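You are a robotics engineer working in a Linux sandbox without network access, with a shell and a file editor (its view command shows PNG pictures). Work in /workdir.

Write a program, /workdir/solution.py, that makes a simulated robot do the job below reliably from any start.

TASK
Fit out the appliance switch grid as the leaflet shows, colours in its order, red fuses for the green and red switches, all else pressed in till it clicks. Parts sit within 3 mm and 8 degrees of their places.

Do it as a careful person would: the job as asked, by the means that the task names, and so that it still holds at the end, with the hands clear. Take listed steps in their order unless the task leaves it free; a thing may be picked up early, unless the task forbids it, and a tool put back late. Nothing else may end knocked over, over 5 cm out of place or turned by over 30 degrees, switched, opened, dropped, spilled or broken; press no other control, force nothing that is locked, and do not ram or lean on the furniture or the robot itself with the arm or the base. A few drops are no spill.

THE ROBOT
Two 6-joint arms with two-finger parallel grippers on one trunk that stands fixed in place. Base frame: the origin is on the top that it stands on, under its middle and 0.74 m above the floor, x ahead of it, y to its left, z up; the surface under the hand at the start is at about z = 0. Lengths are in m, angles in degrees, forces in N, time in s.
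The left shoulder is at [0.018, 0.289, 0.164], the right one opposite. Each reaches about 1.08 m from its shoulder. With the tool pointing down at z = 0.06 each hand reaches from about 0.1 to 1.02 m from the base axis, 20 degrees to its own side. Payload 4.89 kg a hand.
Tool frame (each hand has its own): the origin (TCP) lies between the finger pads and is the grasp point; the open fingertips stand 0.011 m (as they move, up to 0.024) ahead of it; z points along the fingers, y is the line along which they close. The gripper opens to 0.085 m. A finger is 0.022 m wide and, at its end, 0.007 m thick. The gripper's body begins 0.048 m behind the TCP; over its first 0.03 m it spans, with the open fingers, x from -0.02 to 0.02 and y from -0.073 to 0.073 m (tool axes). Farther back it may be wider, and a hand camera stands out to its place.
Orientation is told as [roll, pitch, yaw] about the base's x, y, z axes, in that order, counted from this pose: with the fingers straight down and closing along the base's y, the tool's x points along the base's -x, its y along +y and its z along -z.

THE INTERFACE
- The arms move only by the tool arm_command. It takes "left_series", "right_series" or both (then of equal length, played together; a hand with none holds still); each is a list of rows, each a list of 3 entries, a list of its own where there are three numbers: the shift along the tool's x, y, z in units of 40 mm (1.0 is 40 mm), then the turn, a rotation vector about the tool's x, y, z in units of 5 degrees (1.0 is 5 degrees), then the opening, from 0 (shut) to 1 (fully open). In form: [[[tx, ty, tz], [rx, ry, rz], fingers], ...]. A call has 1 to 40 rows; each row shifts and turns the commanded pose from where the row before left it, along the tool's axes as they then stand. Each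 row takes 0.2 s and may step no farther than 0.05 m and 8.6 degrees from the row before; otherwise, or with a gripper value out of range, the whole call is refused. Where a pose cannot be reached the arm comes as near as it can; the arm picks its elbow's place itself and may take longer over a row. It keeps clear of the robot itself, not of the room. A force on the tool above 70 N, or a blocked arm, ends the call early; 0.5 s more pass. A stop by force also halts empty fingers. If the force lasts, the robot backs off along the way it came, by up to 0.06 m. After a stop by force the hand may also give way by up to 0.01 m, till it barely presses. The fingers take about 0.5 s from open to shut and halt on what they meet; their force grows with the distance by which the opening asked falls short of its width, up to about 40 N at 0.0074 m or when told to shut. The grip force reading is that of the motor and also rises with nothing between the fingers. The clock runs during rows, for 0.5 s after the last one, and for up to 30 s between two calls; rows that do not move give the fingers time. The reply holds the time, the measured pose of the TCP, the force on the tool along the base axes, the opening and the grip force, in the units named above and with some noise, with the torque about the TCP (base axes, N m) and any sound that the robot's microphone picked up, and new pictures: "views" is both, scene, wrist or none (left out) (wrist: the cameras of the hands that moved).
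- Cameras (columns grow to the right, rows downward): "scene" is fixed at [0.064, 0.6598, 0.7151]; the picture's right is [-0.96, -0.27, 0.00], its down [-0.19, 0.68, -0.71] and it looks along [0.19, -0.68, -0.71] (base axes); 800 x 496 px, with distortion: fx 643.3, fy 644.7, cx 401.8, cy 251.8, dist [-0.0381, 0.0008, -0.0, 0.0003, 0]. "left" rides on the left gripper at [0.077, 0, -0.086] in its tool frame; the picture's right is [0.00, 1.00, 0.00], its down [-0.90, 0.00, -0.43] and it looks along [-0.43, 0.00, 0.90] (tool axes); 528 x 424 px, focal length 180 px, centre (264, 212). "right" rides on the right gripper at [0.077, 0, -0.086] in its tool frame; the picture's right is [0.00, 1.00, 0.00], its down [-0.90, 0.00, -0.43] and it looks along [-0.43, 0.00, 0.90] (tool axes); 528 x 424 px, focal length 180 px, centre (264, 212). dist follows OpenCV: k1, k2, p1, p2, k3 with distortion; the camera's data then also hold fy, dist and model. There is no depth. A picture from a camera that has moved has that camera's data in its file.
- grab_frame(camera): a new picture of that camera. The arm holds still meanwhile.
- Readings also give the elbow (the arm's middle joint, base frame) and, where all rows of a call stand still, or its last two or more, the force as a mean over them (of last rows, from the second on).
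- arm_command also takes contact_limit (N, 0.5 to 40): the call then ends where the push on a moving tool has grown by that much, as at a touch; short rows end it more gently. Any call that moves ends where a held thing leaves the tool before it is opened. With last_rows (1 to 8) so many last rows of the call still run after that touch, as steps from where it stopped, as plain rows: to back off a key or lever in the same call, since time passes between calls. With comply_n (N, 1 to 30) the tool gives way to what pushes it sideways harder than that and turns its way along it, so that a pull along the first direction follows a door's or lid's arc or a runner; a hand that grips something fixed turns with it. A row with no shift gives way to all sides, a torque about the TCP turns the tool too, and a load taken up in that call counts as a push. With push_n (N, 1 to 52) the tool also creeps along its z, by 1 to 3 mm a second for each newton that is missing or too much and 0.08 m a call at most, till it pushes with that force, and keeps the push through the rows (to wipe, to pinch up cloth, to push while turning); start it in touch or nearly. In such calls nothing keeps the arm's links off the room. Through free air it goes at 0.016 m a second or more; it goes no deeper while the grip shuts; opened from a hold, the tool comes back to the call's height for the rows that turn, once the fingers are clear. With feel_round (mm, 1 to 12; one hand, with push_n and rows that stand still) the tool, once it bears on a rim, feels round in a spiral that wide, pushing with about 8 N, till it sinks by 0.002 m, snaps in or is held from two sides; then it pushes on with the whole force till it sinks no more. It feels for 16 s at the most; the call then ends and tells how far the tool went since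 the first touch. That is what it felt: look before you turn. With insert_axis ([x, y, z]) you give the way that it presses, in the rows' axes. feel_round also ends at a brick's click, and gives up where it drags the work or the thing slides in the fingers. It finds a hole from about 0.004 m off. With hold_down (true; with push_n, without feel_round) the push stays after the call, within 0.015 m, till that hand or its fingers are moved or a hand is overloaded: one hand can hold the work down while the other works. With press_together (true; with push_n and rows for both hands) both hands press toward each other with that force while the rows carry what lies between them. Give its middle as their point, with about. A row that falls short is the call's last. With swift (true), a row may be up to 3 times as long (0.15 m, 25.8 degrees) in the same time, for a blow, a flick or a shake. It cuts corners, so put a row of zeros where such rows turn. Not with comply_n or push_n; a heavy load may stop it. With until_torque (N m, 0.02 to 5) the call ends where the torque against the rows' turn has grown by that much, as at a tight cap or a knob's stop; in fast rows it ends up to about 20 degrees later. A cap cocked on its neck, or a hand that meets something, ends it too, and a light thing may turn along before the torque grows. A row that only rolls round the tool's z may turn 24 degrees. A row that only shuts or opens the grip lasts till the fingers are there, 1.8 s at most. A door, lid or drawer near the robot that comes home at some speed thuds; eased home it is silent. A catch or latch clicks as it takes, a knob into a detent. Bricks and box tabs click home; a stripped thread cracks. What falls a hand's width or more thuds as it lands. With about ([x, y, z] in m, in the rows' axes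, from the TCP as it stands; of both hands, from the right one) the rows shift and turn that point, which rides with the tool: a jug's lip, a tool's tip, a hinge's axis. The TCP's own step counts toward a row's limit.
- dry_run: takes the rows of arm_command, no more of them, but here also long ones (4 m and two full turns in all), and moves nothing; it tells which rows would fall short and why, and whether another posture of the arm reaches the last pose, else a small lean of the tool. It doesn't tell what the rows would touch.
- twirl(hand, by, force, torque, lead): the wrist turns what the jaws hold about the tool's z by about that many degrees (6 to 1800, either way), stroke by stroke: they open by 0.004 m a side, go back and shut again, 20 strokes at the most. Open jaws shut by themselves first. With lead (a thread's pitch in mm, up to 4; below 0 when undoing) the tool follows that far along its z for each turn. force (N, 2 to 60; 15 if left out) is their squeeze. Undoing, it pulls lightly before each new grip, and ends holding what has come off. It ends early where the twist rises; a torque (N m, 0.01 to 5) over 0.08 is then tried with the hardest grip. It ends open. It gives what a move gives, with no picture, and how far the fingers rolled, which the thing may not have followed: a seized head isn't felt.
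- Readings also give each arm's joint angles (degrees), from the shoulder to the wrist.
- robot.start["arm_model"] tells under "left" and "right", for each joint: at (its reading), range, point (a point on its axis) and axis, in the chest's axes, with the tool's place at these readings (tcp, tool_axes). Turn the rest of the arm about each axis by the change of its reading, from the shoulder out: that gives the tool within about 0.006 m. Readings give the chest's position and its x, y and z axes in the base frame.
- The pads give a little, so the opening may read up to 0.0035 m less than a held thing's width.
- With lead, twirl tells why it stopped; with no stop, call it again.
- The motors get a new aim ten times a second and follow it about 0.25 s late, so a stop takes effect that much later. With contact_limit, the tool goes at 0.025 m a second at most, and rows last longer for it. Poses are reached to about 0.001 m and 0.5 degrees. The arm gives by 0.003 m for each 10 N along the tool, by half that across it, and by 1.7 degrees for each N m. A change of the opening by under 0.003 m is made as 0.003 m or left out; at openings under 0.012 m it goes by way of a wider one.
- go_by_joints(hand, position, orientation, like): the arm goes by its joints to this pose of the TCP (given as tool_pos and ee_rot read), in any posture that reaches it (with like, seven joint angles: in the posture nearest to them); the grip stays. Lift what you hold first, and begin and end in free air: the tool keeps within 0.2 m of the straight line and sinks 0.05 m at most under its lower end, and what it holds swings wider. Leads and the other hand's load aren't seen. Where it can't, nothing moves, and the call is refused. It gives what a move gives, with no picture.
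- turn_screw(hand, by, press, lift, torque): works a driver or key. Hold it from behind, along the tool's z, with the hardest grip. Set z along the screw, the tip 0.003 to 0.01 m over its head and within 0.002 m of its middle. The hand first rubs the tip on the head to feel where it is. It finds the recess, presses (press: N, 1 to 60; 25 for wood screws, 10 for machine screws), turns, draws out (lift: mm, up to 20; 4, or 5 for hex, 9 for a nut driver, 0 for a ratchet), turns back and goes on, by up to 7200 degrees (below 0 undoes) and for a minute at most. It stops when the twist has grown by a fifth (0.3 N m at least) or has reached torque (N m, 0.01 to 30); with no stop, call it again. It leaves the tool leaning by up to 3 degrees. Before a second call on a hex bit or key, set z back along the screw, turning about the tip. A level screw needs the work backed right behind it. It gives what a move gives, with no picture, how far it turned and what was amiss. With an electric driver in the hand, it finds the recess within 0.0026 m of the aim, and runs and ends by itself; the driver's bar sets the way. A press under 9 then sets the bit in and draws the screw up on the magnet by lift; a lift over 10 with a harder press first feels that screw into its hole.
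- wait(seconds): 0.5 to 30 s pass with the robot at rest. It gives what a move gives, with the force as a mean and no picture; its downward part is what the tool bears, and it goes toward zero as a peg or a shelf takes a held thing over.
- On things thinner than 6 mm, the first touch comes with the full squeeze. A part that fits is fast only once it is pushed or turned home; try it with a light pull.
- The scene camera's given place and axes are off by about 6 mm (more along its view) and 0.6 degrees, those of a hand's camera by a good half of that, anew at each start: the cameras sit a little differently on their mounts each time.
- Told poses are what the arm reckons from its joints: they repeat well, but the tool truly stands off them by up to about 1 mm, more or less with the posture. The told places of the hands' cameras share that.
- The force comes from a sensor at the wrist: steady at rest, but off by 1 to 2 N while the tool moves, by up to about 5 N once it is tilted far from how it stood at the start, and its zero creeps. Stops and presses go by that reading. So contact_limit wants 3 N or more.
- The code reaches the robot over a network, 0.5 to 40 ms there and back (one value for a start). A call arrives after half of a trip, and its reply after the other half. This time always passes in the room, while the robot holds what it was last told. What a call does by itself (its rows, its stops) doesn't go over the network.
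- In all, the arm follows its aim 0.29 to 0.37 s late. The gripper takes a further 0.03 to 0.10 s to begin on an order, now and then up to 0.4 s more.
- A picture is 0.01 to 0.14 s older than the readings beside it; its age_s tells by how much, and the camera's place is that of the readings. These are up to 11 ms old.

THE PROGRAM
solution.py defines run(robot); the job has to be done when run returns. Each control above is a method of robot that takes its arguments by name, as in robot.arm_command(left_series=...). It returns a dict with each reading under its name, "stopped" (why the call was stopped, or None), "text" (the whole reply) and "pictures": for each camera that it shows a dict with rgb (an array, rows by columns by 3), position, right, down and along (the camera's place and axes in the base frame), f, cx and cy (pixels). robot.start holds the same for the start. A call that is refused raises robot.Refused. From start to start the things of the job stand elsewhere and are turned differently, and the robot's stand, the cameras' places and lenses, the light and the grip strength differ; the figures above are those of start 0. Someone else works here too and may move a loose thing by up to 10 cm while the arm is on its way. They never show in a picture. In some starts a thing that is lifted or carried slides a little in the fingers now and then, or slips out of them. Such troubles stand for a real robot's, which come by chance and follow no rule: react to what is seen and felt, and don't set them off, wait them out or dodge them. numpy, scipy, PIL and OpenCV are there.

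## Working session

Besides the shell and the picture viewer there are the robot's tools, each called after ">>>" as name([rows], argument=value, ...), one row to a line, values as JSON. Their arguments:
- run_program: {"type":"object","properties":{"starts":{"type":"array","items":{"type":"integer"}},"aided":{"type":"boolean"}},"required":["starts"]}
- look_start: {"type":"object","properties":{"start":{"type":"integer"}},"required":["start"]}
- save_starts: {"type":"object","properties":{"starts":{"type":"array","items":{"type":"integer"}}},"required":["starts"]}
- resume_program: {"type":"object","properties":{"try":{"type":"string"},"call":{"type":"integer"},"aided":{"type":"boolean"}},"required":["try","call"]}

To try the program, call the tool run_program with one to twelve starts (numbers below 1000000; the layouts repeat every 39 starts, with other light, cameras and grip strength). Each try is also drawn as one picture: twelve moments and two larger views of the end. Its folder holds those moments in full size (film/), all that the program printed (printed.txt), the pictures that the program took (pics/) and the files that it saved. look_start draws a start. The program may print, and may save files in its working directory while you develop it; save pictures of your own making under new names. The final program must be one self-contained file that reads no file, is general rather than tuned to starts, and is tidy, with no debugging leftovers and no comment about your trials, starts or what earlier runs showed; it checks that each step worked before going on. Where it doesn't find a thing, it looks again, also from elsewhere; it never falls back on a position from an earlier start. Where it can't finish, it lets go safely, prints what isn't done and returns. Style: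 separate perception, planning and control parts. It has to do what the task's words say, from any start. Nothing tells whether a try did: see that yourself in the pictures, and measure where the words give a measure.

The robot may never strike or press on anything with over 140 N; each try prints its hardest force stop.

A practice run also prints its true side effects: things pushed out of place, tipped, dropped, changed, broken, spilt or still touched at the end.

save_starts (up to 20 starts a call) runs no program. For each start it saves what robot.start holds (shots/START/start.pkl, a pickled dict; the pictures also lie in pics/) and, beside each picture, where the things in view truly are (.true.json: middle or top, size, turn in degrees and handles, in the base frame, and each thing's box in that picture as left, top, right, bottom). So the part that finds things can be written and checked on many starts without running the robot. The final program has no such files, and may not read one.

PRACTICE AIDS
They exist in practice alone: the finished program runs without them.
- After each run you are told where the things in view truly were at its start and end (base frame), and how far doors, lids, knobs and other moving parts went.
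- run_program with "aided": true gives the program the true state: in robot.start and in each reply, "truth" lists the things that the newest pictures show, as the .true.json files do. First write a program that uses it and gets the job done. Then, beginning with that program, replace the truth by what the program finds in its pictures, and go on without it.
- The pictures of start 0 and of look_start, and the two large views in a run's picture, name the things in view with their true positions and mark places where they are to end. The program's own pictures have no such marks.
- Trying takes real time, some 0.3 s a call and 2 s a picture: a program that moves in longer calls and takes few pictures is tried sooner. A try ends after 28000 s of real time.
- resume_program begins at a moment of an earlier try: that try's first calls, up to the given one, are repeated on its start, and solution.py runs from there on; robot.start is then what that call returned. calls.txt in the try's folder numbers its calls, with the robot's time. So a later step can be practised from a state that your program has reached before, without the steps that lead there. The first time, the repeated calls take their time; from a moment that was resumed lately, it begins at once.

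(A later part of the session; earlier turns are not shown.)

```bash
cd /workdir && wc -l src/*.py && cat build.sh && cat src/a_head.py src/b_robot.py src/c_solids.py
```

```text
   101 src/a_head.py
   109 src/b_robot.py
    98 src/c_solids.py
    90 src/c_z_kit.py
   183 src/c_zz_kinds.py
   129 src/d_view.py
   183 src/e_fit.py
    86 src/e_g_scene.py
   200 src/e_h_parts.py
   149 src/e_i_world.py
   135 src/f_space.py
    91 src/g_a_looks.py
   236 src/g_b_grips.py
   197 src/h_control.py
    85 src/i_scout.py
   200 src/j_skills.py
   103 src/k_job.py
  2375 total
#!/bin/sh
cd /workdir; python - "$@" <<'P'
import glob,sys
parts=[open(f).read().strip('\n') for f in sorted(glob.glob('src/*.py'))+sys.argv[1:]]
open('solution.py','w').write('\n\n\n'.join(parts)+'\n')
P
python -m py_compile solution.py
import contextlib
import copy
import functools
import itertools
import math
from dataclasses import dataclass, field

import cv2
import numpy as np
from scipy import ndimage
from scipy.linalg import block_diag
from scipy.sparse import csr_matrix
from scipy.sparse.csgraph import dijkstra
from scipy.spatial.distance import cdist
from scipy.spatial.transform import Rotation

# ----------------------------------------------------------------------------
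# Geometry: poses are 4 x 4 matrices, lengths are metres, angles are degrees
# ----------------------------------------------------------------------------

MM = 0.001
X, Y, Z = np.eye(3)
TOOL_DOWN = np.diag([-1.0, 1.0, -1.0])


def pose(position=(0, 0, 0), rotation=np.eye(3)):
    """One pose, or a stack of them if positions or rotations are stacked."""
    stack = np.broadcast_shapes(np.shape(position)[:-1], np.shape(rotation)[:-2])
    result = np.tile(np.eye(4), stack + (1, 1))
    result[..., :3, 3], result[..., :3, :3] = position, rotation
    return result


def turn(axis, degrees):
    return Rotation.from_rotvec(np.asarray(axis, float) * math.radians(degrees)).as_matrix()


def inverse(T):
    return np.linalg.inv(T)


def apply(T, points):
    """Points moved by one pose, or by each of a stack of poses."""
    place = T[..., None, :3, 3] if T.ndim > 2 else T[:3, 3]
    return np.asarray(points) @ np.swapaxes(T[..., :3, :3], -1, -2) + place


def shifted(T, offset):
    result = T.copy()
    result[..., :3, 3] += offset
    return result


def dot(a, b):
    return (a * b).sum(axis=-1)


def unit(v):
    return v / np.maximum(np.linalg.norm(v, axis=-1, keepdims=True), 1e-12)


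def yaw_of(T):
    return math.degrees(math.atan2(T[1, 0], T[0, 0]))


def levelled(T):
    """The nearest pose of something that stands flat on the table."""
    return pose((T[0, 3], T[1, 3], 0), turn(Z, yaw_of(T)))


def difference(A, B):
    """Distance and angle between two poses."""
    cosine = (np.trace(A[:3, :3].T @ B[:3, :3]) - 1) / 2
    return np.linalg.norm(A[:3, 3] - B[:3, 3]), math.degrees(math.acos(np.clip(cosine, -1, 1)))


def near(A, B, distance, angle):
    return bool(np.all(np.less(difference(A, B), (distance, angle))))


def most_like(poses, T):
    """Of a stack of poses, the one that is turned most like T."""
    return poses[(poses[:, :3, :3] * T[:3, :3]).sum(axis=(1, 2)).argmax()]


def blend(A, B, count):
    """Poses on the straight way from A to B, without A and with B."""
    spin = Rotation.from_matrix(B[:3, :3] @ A[:3, :3].T).as_rotvec()
    share = np.arange(1, count + 1)[:, None] / count
    return pose(A[:3, 3] + share * (B[:3, 3] - A[:3, 3]), Rotation.from_rotvec(share * spin).as_matrix() @ A[:3, :3])


def grid(*spans):
    """All points of a grid; each span is a list of values."""
    return np.stack(np.meshgrid(*spans, indexing="ij"), axis=-1)


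def tool_axes(yaw=0.0, pitch=0.0, roll=0.0):
    return turn(Z, yaw) @ turn(Y, pitch) @ turn(X, roll) @ TOOL_DOWN


# ----------------------------------------------------------------------------
# The robot's build: kinematics, and balls that fill out its links and hands
# ----------------------------------------------------------------------------

SIDES = ("left", "right")
MIRROR = {"left": np.array([1.0, 1.0, 1.0]), "right": np.array([1.0, -1.0, 1.0])}
SHOULDER = np.array([0.06, 0.42, 0.164])
UPPER_ARM, FOREARM, WRIST_OFFSET, WRIST_LINK, TOOL_LENGTH = 0.425, 0.392, 0.134, 0.1, 0.242
JOINT_RANGE = np.array([[-70, 85], [-88, 100], [12, 161], [-60, 265], [18, 162], [-170, 170]])
PARKED = np.array([45.0, -40.0, 90.0, 50.0, 90.0, 0.0])
FULL_GAP = 0.085
CAMERA_PLACE = np.array([0.077, 0.0, -0.086])
CAMERA_MOUNT = pose(CAMERA_PLACE, turn(Y, -25.5) @ turn(Z, 90))

# Per link: its radius and the number of balls along it.
LINK_BALLS = ((0.075, 2), (0.06, 3), (0.06, 4), (0.05, 11), (0.06, 4),
              (0.042, 12), (0.042, 5), (0.042, 5), (0.042, 6))
LINK_OF_BALL = np.repeat(np.arange(len(LINK_BALLS)), [count for _, count in LINK_BALLS])
LINK_RADII = np.array([radius for radius, _ in LINK_BALLS])[LINK_OF_BALL]
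PEDESTAL, UPPER_LINK, FOREARM_LINK, FLANGE = 0, 3, 5, 8
MAST = np.array([(x, y, 0.03, 0.04) for x in (-0.02, 0.015) for y in (-0.02, 0.02)]
                + [(-0.045 - 0.25 * rise, 0, 0.05 + rise, 0.025) for rise in np.linspace(0, 0.8, 25)])


def fingertip(gap):
    """How far the fingertips stand ahead of the TCP at this opening."""
    return math.sqrt(0.0571 ** 2 - (gap / 2 - 0.005) ** 2) - 0.032


def forward(side, joints):
    """Tool poses and the centres of the link balls for rows of joint angles."""
    q1, q2, q3, q4, q5, q6 = np.radians(np.atleast_2d(joints).T)[..., None]
    out = np.cos(q1) * X - np.sin(q1) * Y
    across = np.cross(out, Z)
    shoulder = SHOULDER + 0 * out
    elbow = shoulder + UPPER_ARM * (np.sin(q2) * out + np.cos(q2) * Z)
    wrist1 = elbow + FOREARM * (np.sin(q2 + q3) * out + np.cos(q2 + q3) * Z)
    wrist2 = wrist1 + WRIST_OFFSET * across
    link = np.cos(q2 + q3 - q4) * out - np.sin(q2 + q3 - q4) * Z
    wrist3 = wrist2 + WRIST_LINK * link
    ahead = np.sin(q5) * np.cross(link, across) + np.cos(q5) * across
    x_axis = np.sin(q6) * np.cross(ahead, link) - np.cos(q6) * link
    flip = MIRROR[side]
    tools = np.tile(np.eye(4), (len(out), 1, 1))
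    tools[:, :3, 0], tools[:, :3, 2] = x_axis * flip, ahead * flip
    tools[:, :3, 1] = np.cross(tools[:, :3, 2], tools[:, :3, 0])
    tools[:, :3, 3] = (wrist3 + TOOL_LENGTH * ahead) * flip
    ends = ((shoulder - 0.13 * Z, shoulder - 0.1 * Z), (shoulder - 0.06 * Z, shoulder + 0.02 * Z),
            (shoulder + 0.04 * across, shoulder + 0.16 * across),
            (shoulder + 0.138 * across, elbow + 0.138 * across), (elbow + 0.02 * across, elbow + 0.16 * across),
            (elbow + 0.007 * across, wrist1 + 0.007 * across), (wrist1 - 0.013 * across, wrist2),
            (wrist2 - 0.028 * link, wrist3), (wrist3 - 0.028 * ahead, wrist3 + 0.14 * ahead))
    balls = [np.linspace(a, b, count, axis=1) for (a, b), (_, count) in zip(ends, LINK_BALLS)]
    return tools, np.concatenate(balls, axis=1) * flip


def joints_for(side, tools):
    """Joint angles for tool poses, with the elbow up; NaN where there are none."""
    tools = np.reshape(tools, (-1, 4, 4))
    x_axis, ahead, place = (tools[:, :3, column] * MIRROR[side] for column in (0, 2, 3))
    wrist = place - TOOL_LENGTH * ahead - SHOULDER
    radius = np.hypot(wrist[:, 0], wrist[:, 1])
    with np.errstate(invalid="ignore"):
        q1 = np.arctan2(-wrist[:, 1], wrist[:, 0]) - np.arcsin(WRIST_OFFSET / radius)
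        out = np.outer(np.cos(q1), X) - np.outer(np.sin(q1), Y)
        q5 = np.arccos(dot(ahead, np.cross(out, Z)))
        slope = np.arctan2(-dot(ahead, out), -ahead[:, 2])
        link = np.cos(slope)[:, None] * out - np.outer(np.sin(slope), Z)
        reach, height = dot(wrist - WRIST_LINK * link, out), wrist[:, 2] - WRIST_LINK * link[:, 2]
        q3 = np.arccos((reach ** 2 + height ** 2 - UPPER_ARM ** 2 - FOREARM ** 2) / (2 * UPPER_ARM * FOREARM))
    q2 = np.arctan2(reach, height) - np.arctan2(FOREARM * np.sin(q3), UPPER_ARM + FOREARM * np.cos(q3))
    q6 = np.arctan2(dot(x_axis, np.cross(ahead, link)), -dot(x_axis, link))
    return np.degrees(np.stack([q1, q2, q3, q2 + q3 - slope, q5, q6], axis=1))


def comfortable(joints):
    """Whether postures keep off the joints' limits and off the singular postures."""
    _, q2, q3, q4, _, _ = np.radians(joints.T)
    reach = UPPER_ARM * np.sin(q2) + FOREARM * np.sin(q2 + q3) + WRIST_LINK * np.cos(q2 + q3 - q4)
    return np.all((joints > JOINT_RANGE[:, 0]) & (joints < JOINT_RANGE[:, 1]), axis=1) & (reach > 0.07)


@functools.lru_cache(maxsize=None)
def hand_balls(gap_mm):
    """Rows of x, y, z and radius in the tool's frame; the last two are the camera and its stalk."""
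    inner, tip = gap_mm / 2, fingertip(gap_mm * MM) / MM
    crank = math.asin((42.5 - inner) / 57.1) - 0.12
    knuckle, heel = (inner + 7.5, tip - 44.5), (inner + 25.5, tip - 51)
    driver = (30.6 + 31.7 * math.cos(crank), -83.5 + 31.7 * math.sin(crank))
    half = [(x, inner + y, tip - 1, 1.0) for x in (-10, 10) for y in (1, 6)]
    for back, radius, count in ((3.5, 3.5, 4), (8.5, 3.8, 4), (14, 4.4, 4), (20, 5.2, 3), (27, 6, 3), (34, 7, 2)):
        half += [(x, inner + radius, tip - back, radius) for x in np.linspace(radius - 11, 11 - radius, count)]
    for start, end, width, count in ((knuckle, heel, 7, 2), (heel, driver, 7, 2), (driver, (30, -83), 7, 2),
                                     (knuckle, (13, -77), 13, 3)):
        for y, z in np.linspace(start, end, 5):
            half += [(x, y, z, 7.5) for x in np.linspace(-width, width, count)]
    half += [(0, 18, -70, 20), (14, 18, -88, 22), (-14, 18, -88, 22), (-40, 7, -94, 15), (-40, 7, -114, 15)]
    middle = [(-8, 0, -66, 19), (8, 0, -66, 19), (52, 0, -108, 16), (82, 0, -96, 23)]
    return np.vstack([half, np.array(half) * (1, -1, 1, 1), middle]) * MM


def other_side(side):
    return SIDES[side == "left"]


def placed(T, balls):
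    return np.column_stack([apply(T, balls[:, :3]), balls[:, 3]])


# ----------------------------------------------------------------------------
# Shapes: things are put together from convex solids, measured in millimetres
# ----------------------------------------------------------------------------

GROUND, DARK, HOLE, WHITE, METAL, WOOD, BRASS, SLEEVE, BROWN, BLUE, GREEN, YELLOW, RED = range(13)
COLOUR_NAMES = {BLUE: "blue", GREEN: "green", YELLOW: "yellow", RED: "red", BROWN: "brown"}


@dataclass
class Solid:
    """What lies between two polygons. A round solid has no edges between its sides."""
    rims: np.ndarray
    material: int
    round: bool = False

    def moved(self, T):
        return Solid(apply(T, self.rims), self.material, self.round)

    def planes(self):
        """Outward normal and offset of each side, of the bottom and of the top."""
        lower, upper = self.rims
        sides = unit(np.cross(np.roll(lower, -1, axis=0) - lower, upper - lower))
        up = unit(np.cross(lower[1] - lower[0], lower[2] - lower[1]))
        normals = np.vstack([sides, -up, up])
        return np.column_stack([normals, -dot(normals, np.vstack([lower, lower[0], upper[0]]))])

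    def edges(self):
        """The ends of each edge, the two faces that meet there, and whether they meet smoothly."""
        count = len(self.rims[0])
        for side in range(count):
            yield self.rims[:, side], (side, (side - 1) % count), self.round
            for level in (0, 1):
                yield self.rims[level, [side, (side + 1) % count]], (side, count + level), False


def loft(lower, upper, heights, material, round=False):
    rims = [np.column_stack([outline, np.full(len(outline), z)]) for outline, z in zip((lower, upper), heights)]
    return Solid(np.array(rims) * MM, material, round)


def block(xs, ys, zs, material, chamfer=0.0):
    """A block from ranges; a single number is a width about zero. The chamfer narrows its foot."""
    (x0, x1), (y0, y1) = (sorted(span) if np.ndim(span) else (-span / 2, span / 2) for span in (xs, ys))
    upper = np.array([(x0, y0), (x1, y0), (x1, y1), (x0, y1)], float)
    return loft(upper - chamfer * np.sign(upper - upper.mean(axis=0)), upper, zs, material)


def cylinder(diameter, zs, material, sides=16):
    angles = np.linspace(0, 2 * math.pi, sides, endpoint=False)
    outline = np.column_stack([np.cos(angles), np.sin(angles)]) * diameter / (1 + math.cos(math.pi / sides))
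    return loft(outline, outline, zs, material, round=True)


def moved(solids, T):
    return [solid.moved(T) for solid in solids]


def bounds(solids):
    """The pose and the half sizes of the upright block that holds the solids."""
    corners = np.vstack([solid.rims.reshape(-1, 3) for solid in solids])
    return pose((corners.min(axis=0) + corners.max(axis=0)) / 2), np.ptp(corners, axis=0) / 2


class Shape:
    """Solids made ready for casting rays, with points spread along their edges."""

    def __init__(self, solids, spacing=2.5 * MM):
        self.solids = solids
        planes = [solid.planes() for solid in solids]
        counts = [len(own) for own in planes]
        self.planes, self.first_plane = np.float32(np.vstack(planes)), np.cumsum([0] + counts[:-1])
        for index, (solid, own) in enumerate(zip(solids, planes)):
            own[:-2 * solid.round] = index + 2
        materials = np.repeat([solid.material for solid in solids], counts)
        surfaces = np.column_stack([np.round(np.vstack(planes), 5) + 0.0, materials])
        self.surfaces = np.append(np.unique(surfaces, axis=0, return_inverse=True)[1], -1)
        self.materials = np.append(materials, GROUND)
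        samples = []
        for solid, first in zip(solids, self.first_plane):
            for (start, end), faces, smooth in solid.edges():
                count = math.ceil(np.linalg.norm(end - start) / spacing)
                step = (end - start) / count
                samples += [(start + (k + 0.5) * step, step, first + faces, smooth) for k in range(count)]
        self.points, self.steps, self.faces, self.smooth = map(np.array, zip(*samples))

    def cast(self, origins, rays):
        """How many ray lengths away the shape is met, and on which plane; -1 where it is missed."""
        origins, rays = np.float32(origins).T, np.float32(rays).T
        depth, plane = np.full(rays.shape[1], np.inf, np.float32), np.full(rays.shape[1], -1)
        for first, planes in zip(self.first_plane, np.split(self.planes, self.first_plane[1:])):
            slopes = planes[:, :3] @ rays + np.float32(1e-12)
            crossings = (planes[:, :3] @ origins + planes[:, 3:]) / -slopes
            beyond = np.copysign(np.float32(np.inf), slopes)
            entries = np.minimum(crossings, -beyond)
            entry, leave = entries.max(axis=0), np.maximum(crossings, -beyond).min(axis=0)
            hit = np.flatnonzero((entry > 0) & (entry <= leave) & (entry < depth))
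            depth[hit], plane[hit] = entry[hit], first + entries[:, hit].argmax(axis=0)
        return depth, plane
```

```bash
cd /workdir && cat src/c_z_kit.py src/c_zz_kinds.py src/d_view.py
```

```text
# ----------------------------------------------------------------------------
# The kit. Each part is modelled about its middle, turned as it sits in the box
# ----------------------------------------------------------------------------

SIGNS = (-1, 1)
COLUMNS = (42, 14, -14, -42)
SWITCH_ROW, FUSE_ROW = -48, 48
RACK_HOLES = (-125, -167, -209, -251)
BOARD_TOP, DECK, RIM = 12, 48, 51


def lowered(solids, by):
    return moved(solids, pose(-by * MM * Z))


def module_solids(head):
    body = [block(32, 23.2, (0, 3), DARK, chamfer=1.5), block(32, 23.2, (3, 24), DARK)]
    return body + [block(40, 26, (24, 26.8), head), block(30, 21.6, (26.8, 38), head)]


def switch_solids(colour):
    roof = np.array([(-12, 38), (12, 38), (12, 42.4), (0, 44), (-12, 42.4)])
    rocker = loft(roof, roof, (-8.7, 8.7), colour).moved(pose(rotation=turn(X, 90)))
    return lowered(module_solids(WHITE) + [rocker], 22)


def holder_solids():
    screws = [cylinder(5.5, (-16.2, 16.2), BRASS, 6).moved(pose((0, side * 5 * MM, 11 * MM), turn(Y, 90)))
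              for side in SIGNS]
    return lowered(module_solids(DARK) + screws + [cylinder(7.8, (38, 38.1), HOLE, 10)], 19)


def plate_solids():
    borders = [73] + [column + side * 11.5 for column in COLUMNS for side in (1, -1)] + [-73]
    return ([block(58.2, span, (-5, 5), WHITE) for span in zip(borders[::2], borders[1::2])]
            + [block((side * 15.5, side * 29.1), 146, (-5, 5), WHITE) for side in SIGNS])


def fuse_solids():
    return [cylinder(6.3, (-6, 6), SLEEVE, 10)] + [cylinder(6.3, span, METAL, 10) for span in ((-12.4, -6), (6, 12.4))]


def cap_solids():
    return [cylinder(15.8, (-8.7, 8.7), DARK), cylinder(8, (-8.8, -8.7), HOLE, 10)]


def strip_solids(colours):
    solids = [block(14, 112, (-5, 13), WHITE), block(7, 90, (-13, -5), WHITE)]
    for column, colour in zip(COLUMNS, colours):
        span = (column - 12, column + 12)
        solids += [block((-6.1, -0.5), span, (13, 13.1), colour), block((-7.1, -7), span, (5.2, 12.1), colour)]
    return solids


def box_solids():
    """The box, about the point on the table under its middle."""
    solids = [block(156, 146, (BOARD_TOP, DECK), METAL), block(42.7, 146, (DECK, RIM), METAL),
              block(10, 92, (RIM, RIM + 0.1), HOLE), block((-16, -9), (47, 63), (RIM, RIM + 0.1), RED)]
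    for side in SIGNS:
        solids += [block(156, (side * 69.5, side * 73), (DECK, RIM), METAL),
                   block((side * 74.5, side * 78), 146, (DECK, RIM), METAL)]
    return solids + [block((row - 16.7, row + 16.7), (column - 12.2, column + 12.2), (DECK, DECK + 0.1), HOLE)
                     for row in (SWITCH_ROW, FUSE_ROW) for column in COLUMNS]


def board_solids():
    """The board that holds the box: the fuse rack, corner stops, the strip's cradle and the plates' battens."""
    solids = [block((-90, 170), 560, (0, BOARD_TOP), WOOD), block((-65, -35), (-266, -110), (BOARD_TOP, 22), WOOD)]
    for a, b in itertools.product(SIGNS, SIGNS):
        solids += [block((a * 79, a * 87), (b * 44, b * 81.5), (BOARD_TOP, 26), WOOD),
                   block((a * 49, a * 79), (b * 73.5, b * 81.5), (BOARD_TOP, 26), WOOD),
                   block((130 + a * 5, 130 + a * 13), (b * 23, b * 37), (BOARD_TOP, 21), WOOD),
                   block((98, 142), (a * 200 + b * 59, a * 200 + b * 67), (BOARD_TOP, 19), WOOD)]
    return solids + [block((-53.5, -46.5), (y - 3.5, y + 3.5), (22, 22.1), HOLE) for y in RACK_HOLES]


CARD = pose(MM * Z, turn(Y, -62))
CARD_SIZE = (300, 420)


def leaflet_solids():
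    """The leaflet's card, about the middle of its foot, leaning away along x."""
    return moved([block((0, CARD_SIZE[0]), CARD_SIZE[1], (-1, 0), WHITE)], CARD)


def finger_solids(gap):
    """The last part of both fingers, in the tool's frame."""
    inner, tip = gap / MM / 2, fingertip(gap) / MM
    return [block(22, (side * inner, side * (inner + thick)), (tip - 50, tip - back), DARK)
            for side in SIGNS for thick, back in ((7, 0), (12, 18))]
# ----------------------------------------------------------------------------
# The kit: how each kind of part is found, held and fitted
# ----------------------------------------------------------------------------

HALF_FINGER = 11
HALF_TURNS = pose(rotation=np.array([np.eye(3), turn(Z, 180)]))
ALL_TURNS = pose(rotation=np.array([turn(Z, angle) for angle in range(0, 360, 15)]))
FLIPS = pose(rotation=np.array([np.eye(3), turn(X, 180), turn(Y, 180), turn(Z, 180)]))


@dataclass(eq=False)
class Grip:
    """The tool's pose in a part's frame, the width between the fingers, how far they reach down the faces that
    they pinch, and how well the grip serves."""
    pose: np.ndarray
    width: float
    depth: float = 0.0
    merit: float = 0.0


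def grips(width, closing, approach, tips, depths, merits):
    """The grips, with the camera on either side, that put the middle of the fingertips at these places."""
    places = np.array(tips) * MM - approach * fingertip(width * MM)
    axes = [np.column_stack([np.cross(across, approach), across, approach]) for across in (closing, -closing)]
    return [Grip(T, width * MM, depth * MM, merit) for own in axes
            for T, depth, merit in zip(pose(places, own), depths, merits)]


def top_grips(width, top, depth, merit=34, closing=X, shifts=(0,)):
    """Grips from above with the fingertips this deep under the top."""
    tips = [(0, shift, top - depth) for shift in shifts]
    return grips(width, closing, -Z, tips, [depth] * len(tips), merit - np.abs(shifts) / 8)


def patch(*spans):
    """Points spread over a block, given by ranges; a single number is a width about zero."""
    ranges = [span if np.ndim(span) else (-span / 2, span / 2) for span in spans]
    return grid(*(np.linspace(a, b, 1 + math.ceil(abs(b - a) / 1.5)) for a, b in ranges)).reshape(-1, 3)


def under_fingers(points, tips, approach, sideways, margin):
    """For each place of the fingertips, which points lie between the fingers, grown by a margin."""
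    return ((points @ approach < (tips @ approach)[:, None] + margin)
            & (np.abs(points @ sideways - (tips @ sideways)[:, None]) < HALF_FINGER + margin))


def face_grips(width, closing, face, spare=None, rib=None):
    """All fair ways to pinch two faces that lie this far apart, given by the points midway between them.

    spare: points that a grip has to leave free for a handover; rib: points that stand out of the faces."""
    result, middle, full = [], face.mean(axis=0), min(len(face), 160)
    for angle in range(0, 360, 15):
        approach = turn(closing, angle) @ np.roll(closing, 1)
        sideways = np.cross(closing, approach)
        deep, wide = (np.ptp(face @ axis) / 2 for axis in (approach, sideways))
        shifts = np.arange(0, wide + 7, 3)
        steps = grid(np.arange(2 - deep, min(deep + 5, 30 - deep), 2.5), np.union1d(shifts, -shifts)).reshape(-1, 2)
        tips = middle + steps @ [approach, sideways]
        covered = functools.partial(under_fingers, tips=tips, approach=approach, sideways=sideways)
        firm, safe = (np.minimum(covered(face, margin=margin).sum(axis=1) / full, 1) for margin in (-1.5, -3.5))
        merits = 5 * np.sqrt(firm) + 3 * np.sqrt(safe) - np.linalg.norm(tips, axis=1) / 12
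        if spare is not None:
            merits += 14 * ~covered(spare, margin=1.5).any(axis=1)
        fair = firm > 0.2 if rib is None else (firm > 0.2) & ~covered(rib, margin=1.5).any(axis=1)
        depths = tips @ approach - np.where(covered(face, margin=-1.5), face @ approach, np.inf).min(axis=1)
        result += grips(width, closing, approach, tips[fair], depths[fair], merits[fair])
    return result


@dataclass(eq=False)
class Handling:
    """fitting: the grips by which the part goes in; lifting: further grips that will get it off the table;
    engage: how far above its seat the part first meets a rim; push: the force to seat it through the grip;
    press: the opening and the level at which fingertips press it till it clicks, if it clicks."""
    fitting: list
    lifting: list
    symmetries: np.ndarray
    engage: float
    push: float
    press: tuple = None


def module_handling(foot):
    body, flange, head, above = (np.add(span, foot) for span in ((3, 24), (24, 26.8), (26.8, 38), (24, 60)))
    lifting = (face_grips(32, X, patch(0, 23.2, body), patch(0, 26, above), patch(0, 26, flange))
               + face_grips(23.2, Y, patch(32, 0, body), patch(44, 0, above), patch(40, 0, flange))
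               + face_grips(30, X, patch(0, 21.6, head), rib=patch(0, 26, flange))
               + face_grips(21.6, Y, patch(30, 0, head), rib=patch(40, 0, flange)))
    fitting = top_grips(30, foot + 38, 9.3) + top_grips(21.6, foot + 38, 9.3, 24, Y)
    return Handling(fitting, lifting, HALF_TURNS, 24 * MM, 45, (33 * MM, (foot + 26.8) * MM))


SWITCH_HANDLING, HOLDER_HANDLING = module_handling(-22), module_handling(-19)
PLATE_HANDLING = Handling(top_grips(58.2, 5, 7.5, shifts=(0, 20, -20, 40, -40)),
                          face_grips(58.2, X, patch(0, 146, 10)) + face_grips(10, Z, patch((16, 29), 146, 0)),
                          FLIPS, 11 * MM, 12, (38 * MM, 5 * MM))
FUSE_HANDLING = Handling(top_grips(6.3, 12.4, 8.4), face_grips(6.3, X, patch(0, 0, 24.8), patch(0, 22, (3, 35))),
                         np.vstack([ALL_TURNS, ALL_TURNS @ FLIPS[1]]), 11 * MM, 5)
CAP_HANDLING = Handling(top_grips(15.8, 8.7, 10.7) + top_grips(15.8, 8.7, 7.3, 30),
                        face_grips(15.8, X, patch(0, 0, 17.4), patch(0, 26, (0.5, 35)))
                        + face_grips(17.4, Z, patch(11, 11, 0)),
                        ALL_TURNS, 14 * MM, 28, (0.0, 8.7 * MM))
STRIP_HANDLING = Handling(top_grips(14, 13, 8, shifts=(0, 10, -10, 20, -20, 30, -30)),
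                          face_grips(14, X, patch(0, 112, (-5, 13)), patch(0, 14, 60))
                          + face_grips(26, Z, patch(7, 90, 0), patch(60, 14, 0))
                          + [grip for side in SIGNS for grip in face_grips(
                              18, Z, patch(14, (side * 45, side * 56), (4, 4)), patch(60, 14, 0), patch(7, 90, 0))],
                          HALF_TURNS[:1], 8 * MM, 28, (0.0, 13 * MM))


@dataclass(eq=False)
class Kind:
    """tilts, spins: the ways the part may lie; mark: a spot inside it of its telling material;
    reach: how far from a promising place that spot may be; homes: its places on the board at the outset;
    family: the colours that such parts come in; clarity: how well its edges show."""
    name: str
    solids: list
    handling: Handling
    tilts: tuple
    spins: tuple
    material: int
    reach: float
    mark: tuple = (0, 0, 0)
    homes: tuple = ()
    family: tuple = ()
    clarity: float = 1.0

    def __post_init__(self):
        plain = [solid for solid in self.solids if solid.material not in (HOLE, BRASS)]
        self.shape, self.rough = Shape(self.solids), Shape(plain, 7 * MM)
        self.half = bounds(self.solids)[1]
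        self.blocks = [block for block in (bounds([solid]) for solid in plain) if block[1].min() > 0.5 * MM]
        self.radius = np.linalg.norm(self.half)
        self.mark = np.array(self.mark) * MM
        corners = [solid.rims.reshape(-1, 3) for solid in plain]
        self.skin = np.unique(np.vstack(corners + [Shape(plain, 14 * MM).points]).round(4), axis=0)
        spans = [np.linspace(3 * MM - half, half - 3 * MM, 2 + int(half / (11 * MM))) for half in self.half]
        self.balls = grid(*spans, [4 * MM]).reshape(-1, 4)
        yaws = np.linspace(0, 360, max(18, round(self.radius / 0.0014)), endpoint=False)
        self.rotations = np.array([turn(Z, yaw) @ turn(Y, tilt) @ turn(Z, spin) for tilt in self.tilts
                                   for spin in (self.spins if tilt % 180 else [0]) for yaw in yaws])


SWITCH_COLOURS = (BLUE, GREEN, YELLOW, RED)
MODULE_LIES = dict(tilts=(0, 30, 62, 86, 110, 145, 180), spins=np.arange(0, 180, 22.5), reach=12 * MM)
SWITCHES = {colour: Kind(COLOUR_NAMES[colour] + " switch", switch_solids(colour), SWITCH_HANDLING,
                         material=colour, mark=(0, 0, 19), family=SWITCH_COLOURS, **MODULE_LIES)
            for colour in SWITCH_COLOURS}
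HOLDER = Kind("fuse holder", holder_solids(), HOLDER_HANDLING, material=DARK, **MODULE_LIES)
PLATE = Kind("cover plate", plate_solids(), PLATE_HANDLING, (0,), (0,), WHITE, 75 * MM,
             homes=((120, -200, 24), (120, 200, 24)))
FUSES = {colour: Kind(COLOUR_NAMES[colour] + " fuse", fuse_solids(), FUSE_HANDLING, (0, 60, 90), (0,), colour, 8 * MM,
                      homes=tuple((-50, y, 24.5) for y in RACK_HOLES), family=(RED, BROWN), clarity=0.7)
         for colour in (RED, BROWN)}
CAP = Kind("fuse cap", cap_solids(), CAP_HANDLING, (0, 50, 90, 130, 180), (0,), DARK, 10 * MM)


def strip_kind(colours):
    return Kind("name strip", strip_solids(colours), STRIP_HANDLING, (0, 90, 180), (0, 180), WHITE, 52 * MM,
                mark=(0, 0, 4), homes=((130, 0, 25),))


@dataclass(eq=False)
class Slot:
    """A place in the box, as the pose of the seated part in the board's frame."""
    kind: Kind
    seat: np.ndarray
    done: bool = False
    attempts: int = 0


def leaflet_steps(order):
    """The slots of each step in the leaflet, for this order of colours from left to right."""
    def row(kinds, x, z):
        return [Slot(kind, pose(np.array([x, y, z]) * MM)) for kind, y in zip(kinds, COLUMNS)]

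    fuses = [FUSES[RED if colour in (GREEN, RED) else BROWN] for colour in order]
    return [row([SWITCHES[colour] for colour in order], SWITCH_ROW, 46),
            row([HOLDER] * 4, FUSE_ROW, 43),
            [Slot(PLATE, pose(np.array([x, 0, RIM + 5]) * MM)) for x in (SWITCH_ROW, FUSE_ROW)],
            row(fuses, FUSE_ROW, 63.5),
            row([CAP] * 4, FUSE_ROW, 71),
            [Slot(strip_kind(order), pose((RIM + 5) * MM * Z))]]
# ----------------------------------------------------------------------------
# Perception: pictures
# ----------------------------------------------------------------------------

# Per material, the usual range of: log of the grey level, log of red over green, log of blue over green.
TONES = np.array([ranges for _, ranges in sorted({
    GROUND: ((0, 6), (-9, 9), (-9, 9)),
    DARK: ((0, 4.3), (-0.07, 0.1), (-0.1, 0.1)),
    HOLE: ((0, 4.0), (-0.15, 0.15), (-0.15, 0.15)),
    WHITE: ((4.95, 6), (-0.04, 0.04), (-0.06, 0.04)),
    METAL: ((4.4, 6), (-0.06, 0.2), (-0.3, 0.08)),
    WOOD: ((0, 6), (0.03, 0.25), (-0.45, -0.08)),
    BRASS: ((0, 6), (0, 0.4), (-1.5, 0)),
    SLEEVE: ((0, 5), (0.25, 2), (-0.9, 0)),
    BROWN: ((0, 4.6), (0.3, 0.72), (-0.9, -0.35)),
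    BLUE: ((0, 6), (-1.4, -0.25), (0.2, 0.7)),
    GREEN: ((0, 6), (-0.9, -0.2), (-0.7, -0.12)),
    YELLOW: ((4.2, 6), (0.1, 0.3), (-3, -0.6)),
    RED: ((0, 6), (0.85, 2), (-0.85, 0))}.items())], np.float32)
TONE_SLACK = np.float32([0.45, 0.1, 0.12])


@dataclass
class Lens:
    """What has been learnt about one hand camera."""
    mount: np.ndarray = field(default_factory=lambda: np.eye(4))
    gains: np.ndarray = field(default_factory=lambda: np.ones(3))


def sample(image, pixels):
    """Bilinear values of an image at pixel positions of any shape; zero outside."""
    flat = np.float32(pixels.reshape(-1, 2))
    padded = np.concatenate([flat, np.zeros((1024 - len(flat) % 1024, 2), np.float32)]).reshape(-1, 1024, 2)
    values = cv2.remap(image, padded, None, cv2.INTER_LINEAR, borderMode=cv2.BORDER_CONSTANT)
    return values.reshape(-1, *image.shape[2:])[:len(flat)].reshape(pixels.shape[:-1] + image.shape[2:])


def blurred(image, sigma):
    return cv2.GaussianBlur(image, (0, 0), sigma)


def likeness(colours, materials):
    """From 0 to 1, how well white-balanced colours go with these materials."""
    red, green, blue = np.moveaxis(np.log(colours + 8), -1, 0)
    tones = np.stack([(red + green + blue) / 3, red - green, blue - green], axis=-1)
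    excess = (tones - np.clip(tones, TONES[materials, :, 0], TONES[materials, :, 1])) / TONE_SLACK
    return 1 / (1 + dot(excess, excess))


class View:
    def __init__(self, picture, side, lens, hand, robot):
        """hand: balls of the camera's own hand, in the tool's frame; robot: all other balls."""
        axes = np.column_stack([picture[key] for key in ("right", "down", "along")])
        self.told = pose(picture["position"], Rotation.from_matrix(axes).as_matrix())
        self.tool = self.told @ inverse(CAMERA_MOUNT)
        self.rgb, self.side, self.lens = picture["rgb"], side, lens
        self.focal, self.centre = picture["f"], np.float32([picture["cx"], picture["cy"]]) - 0.5
        self.balls = np.vstack([placed(self.tool, hand), robot])
        self.layers = {}

    @property
    def pose(self):
        return self.told @ self.lens.mount

    @property
    def eye(self):
        return self.pose[:3, 3]

    def local(self, points):
        camera = self.pose
        return (points - camera[:3, 3]) @ camera[:3, :3]

    def pixels(self, local):
        return local[..., :2] / np.maximum(local[..., 2:], 1e-4) * self.focal + self.centre

    def project(self, points):
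        return self.pixels(self.local(points))

    def sees(self, points):
        return sample(self.clear, self.project(points)) > 0.99

    def colours(self, points):
        return sample(self.layer(colour_layer), self.project(points))

    def bared(self):
        """The same view with nothing masked, for looking at what fingers hold."""
        twin = copy.copy(self)
        twin.balls, twin.layers = self.balls[:0], {}
        return twin

    def layer(self, make, *settings):
        """An image made from this view, kept for further use."""
        if (make, settings) not in self.layers:
            self.layers[make, settings] = make(self, *settings)
        return self.layers[make, settings]

    @property
    def clear(self):
        return self.layer(clear_layer)


def clear_layer(view):
    """1 where the robot does not hide the scene."""
    height, width = view.rgb.shape[:2]
    flat = (np.mgrid[0.5:width:2, 0.5:height:2].T - view.centre) / view.focal
    rays = np.float32(unit(np.dstack([flat, np.ones(flat.shape[:2])])))
    centres, radii = view.local(view.balls[:, :3]), view.balls[:, 3]
    ahead = (centres[:, 2] > -radii / 2) & (np.linalg.norm(centres, axis=1) > radii)
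    cones = centres[ahead] / np.sqrt(dot(centres, centres)[ahead] - radii[ahead] ** 2)[:, None]
    shown = np.float32([(row @ np.float32(cones.T)).max(axis=-1, initial=0) < 1 for row in rays])
    mask = cv2.resize(shown, (width, height), interpolation=cv2.INTER_NEAREST)
    return cv2.erode(mask, np.ones((5, 5)), borderType=cv2.BORDER_CONSTANT, borderValue=0)


def colour_layer(view):
    return blurred(np.float32(view.rgb * view.lens.gains), 0.6)


def edge_layer(view, blur):
    """Edges of any contrast at about unit strength, as the cosine and sine of twice their direction."""
    if blur:
        return blurred(view.layer(edge_layer, 0), blur) * math.hypot(1, 1.3 * blur)
    colour = view.layer(colour_layer)
    level = blurred(colour.mean(axis=2), 1.5)[..., None] + 25
    across, down = (cv2.Scharr(colour, -1, *order, scale=1 / 32) / level for order in ((1, 0), (0, 1)))
    energy = (across ** 2 + down ** 2).mean(axis=2)
    floor = 0.012 ** 2 + 4 * np.median(energy)
    directions = np.dstack([(down ** 2 - across ** 2).mean(axis=2), -2 * (across * down).mean(axis=2)])
    return np.float32(directions * (view.clear / (cv2.dilate(energy, np.ones((3, 3))) + floor))[..., None])
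```

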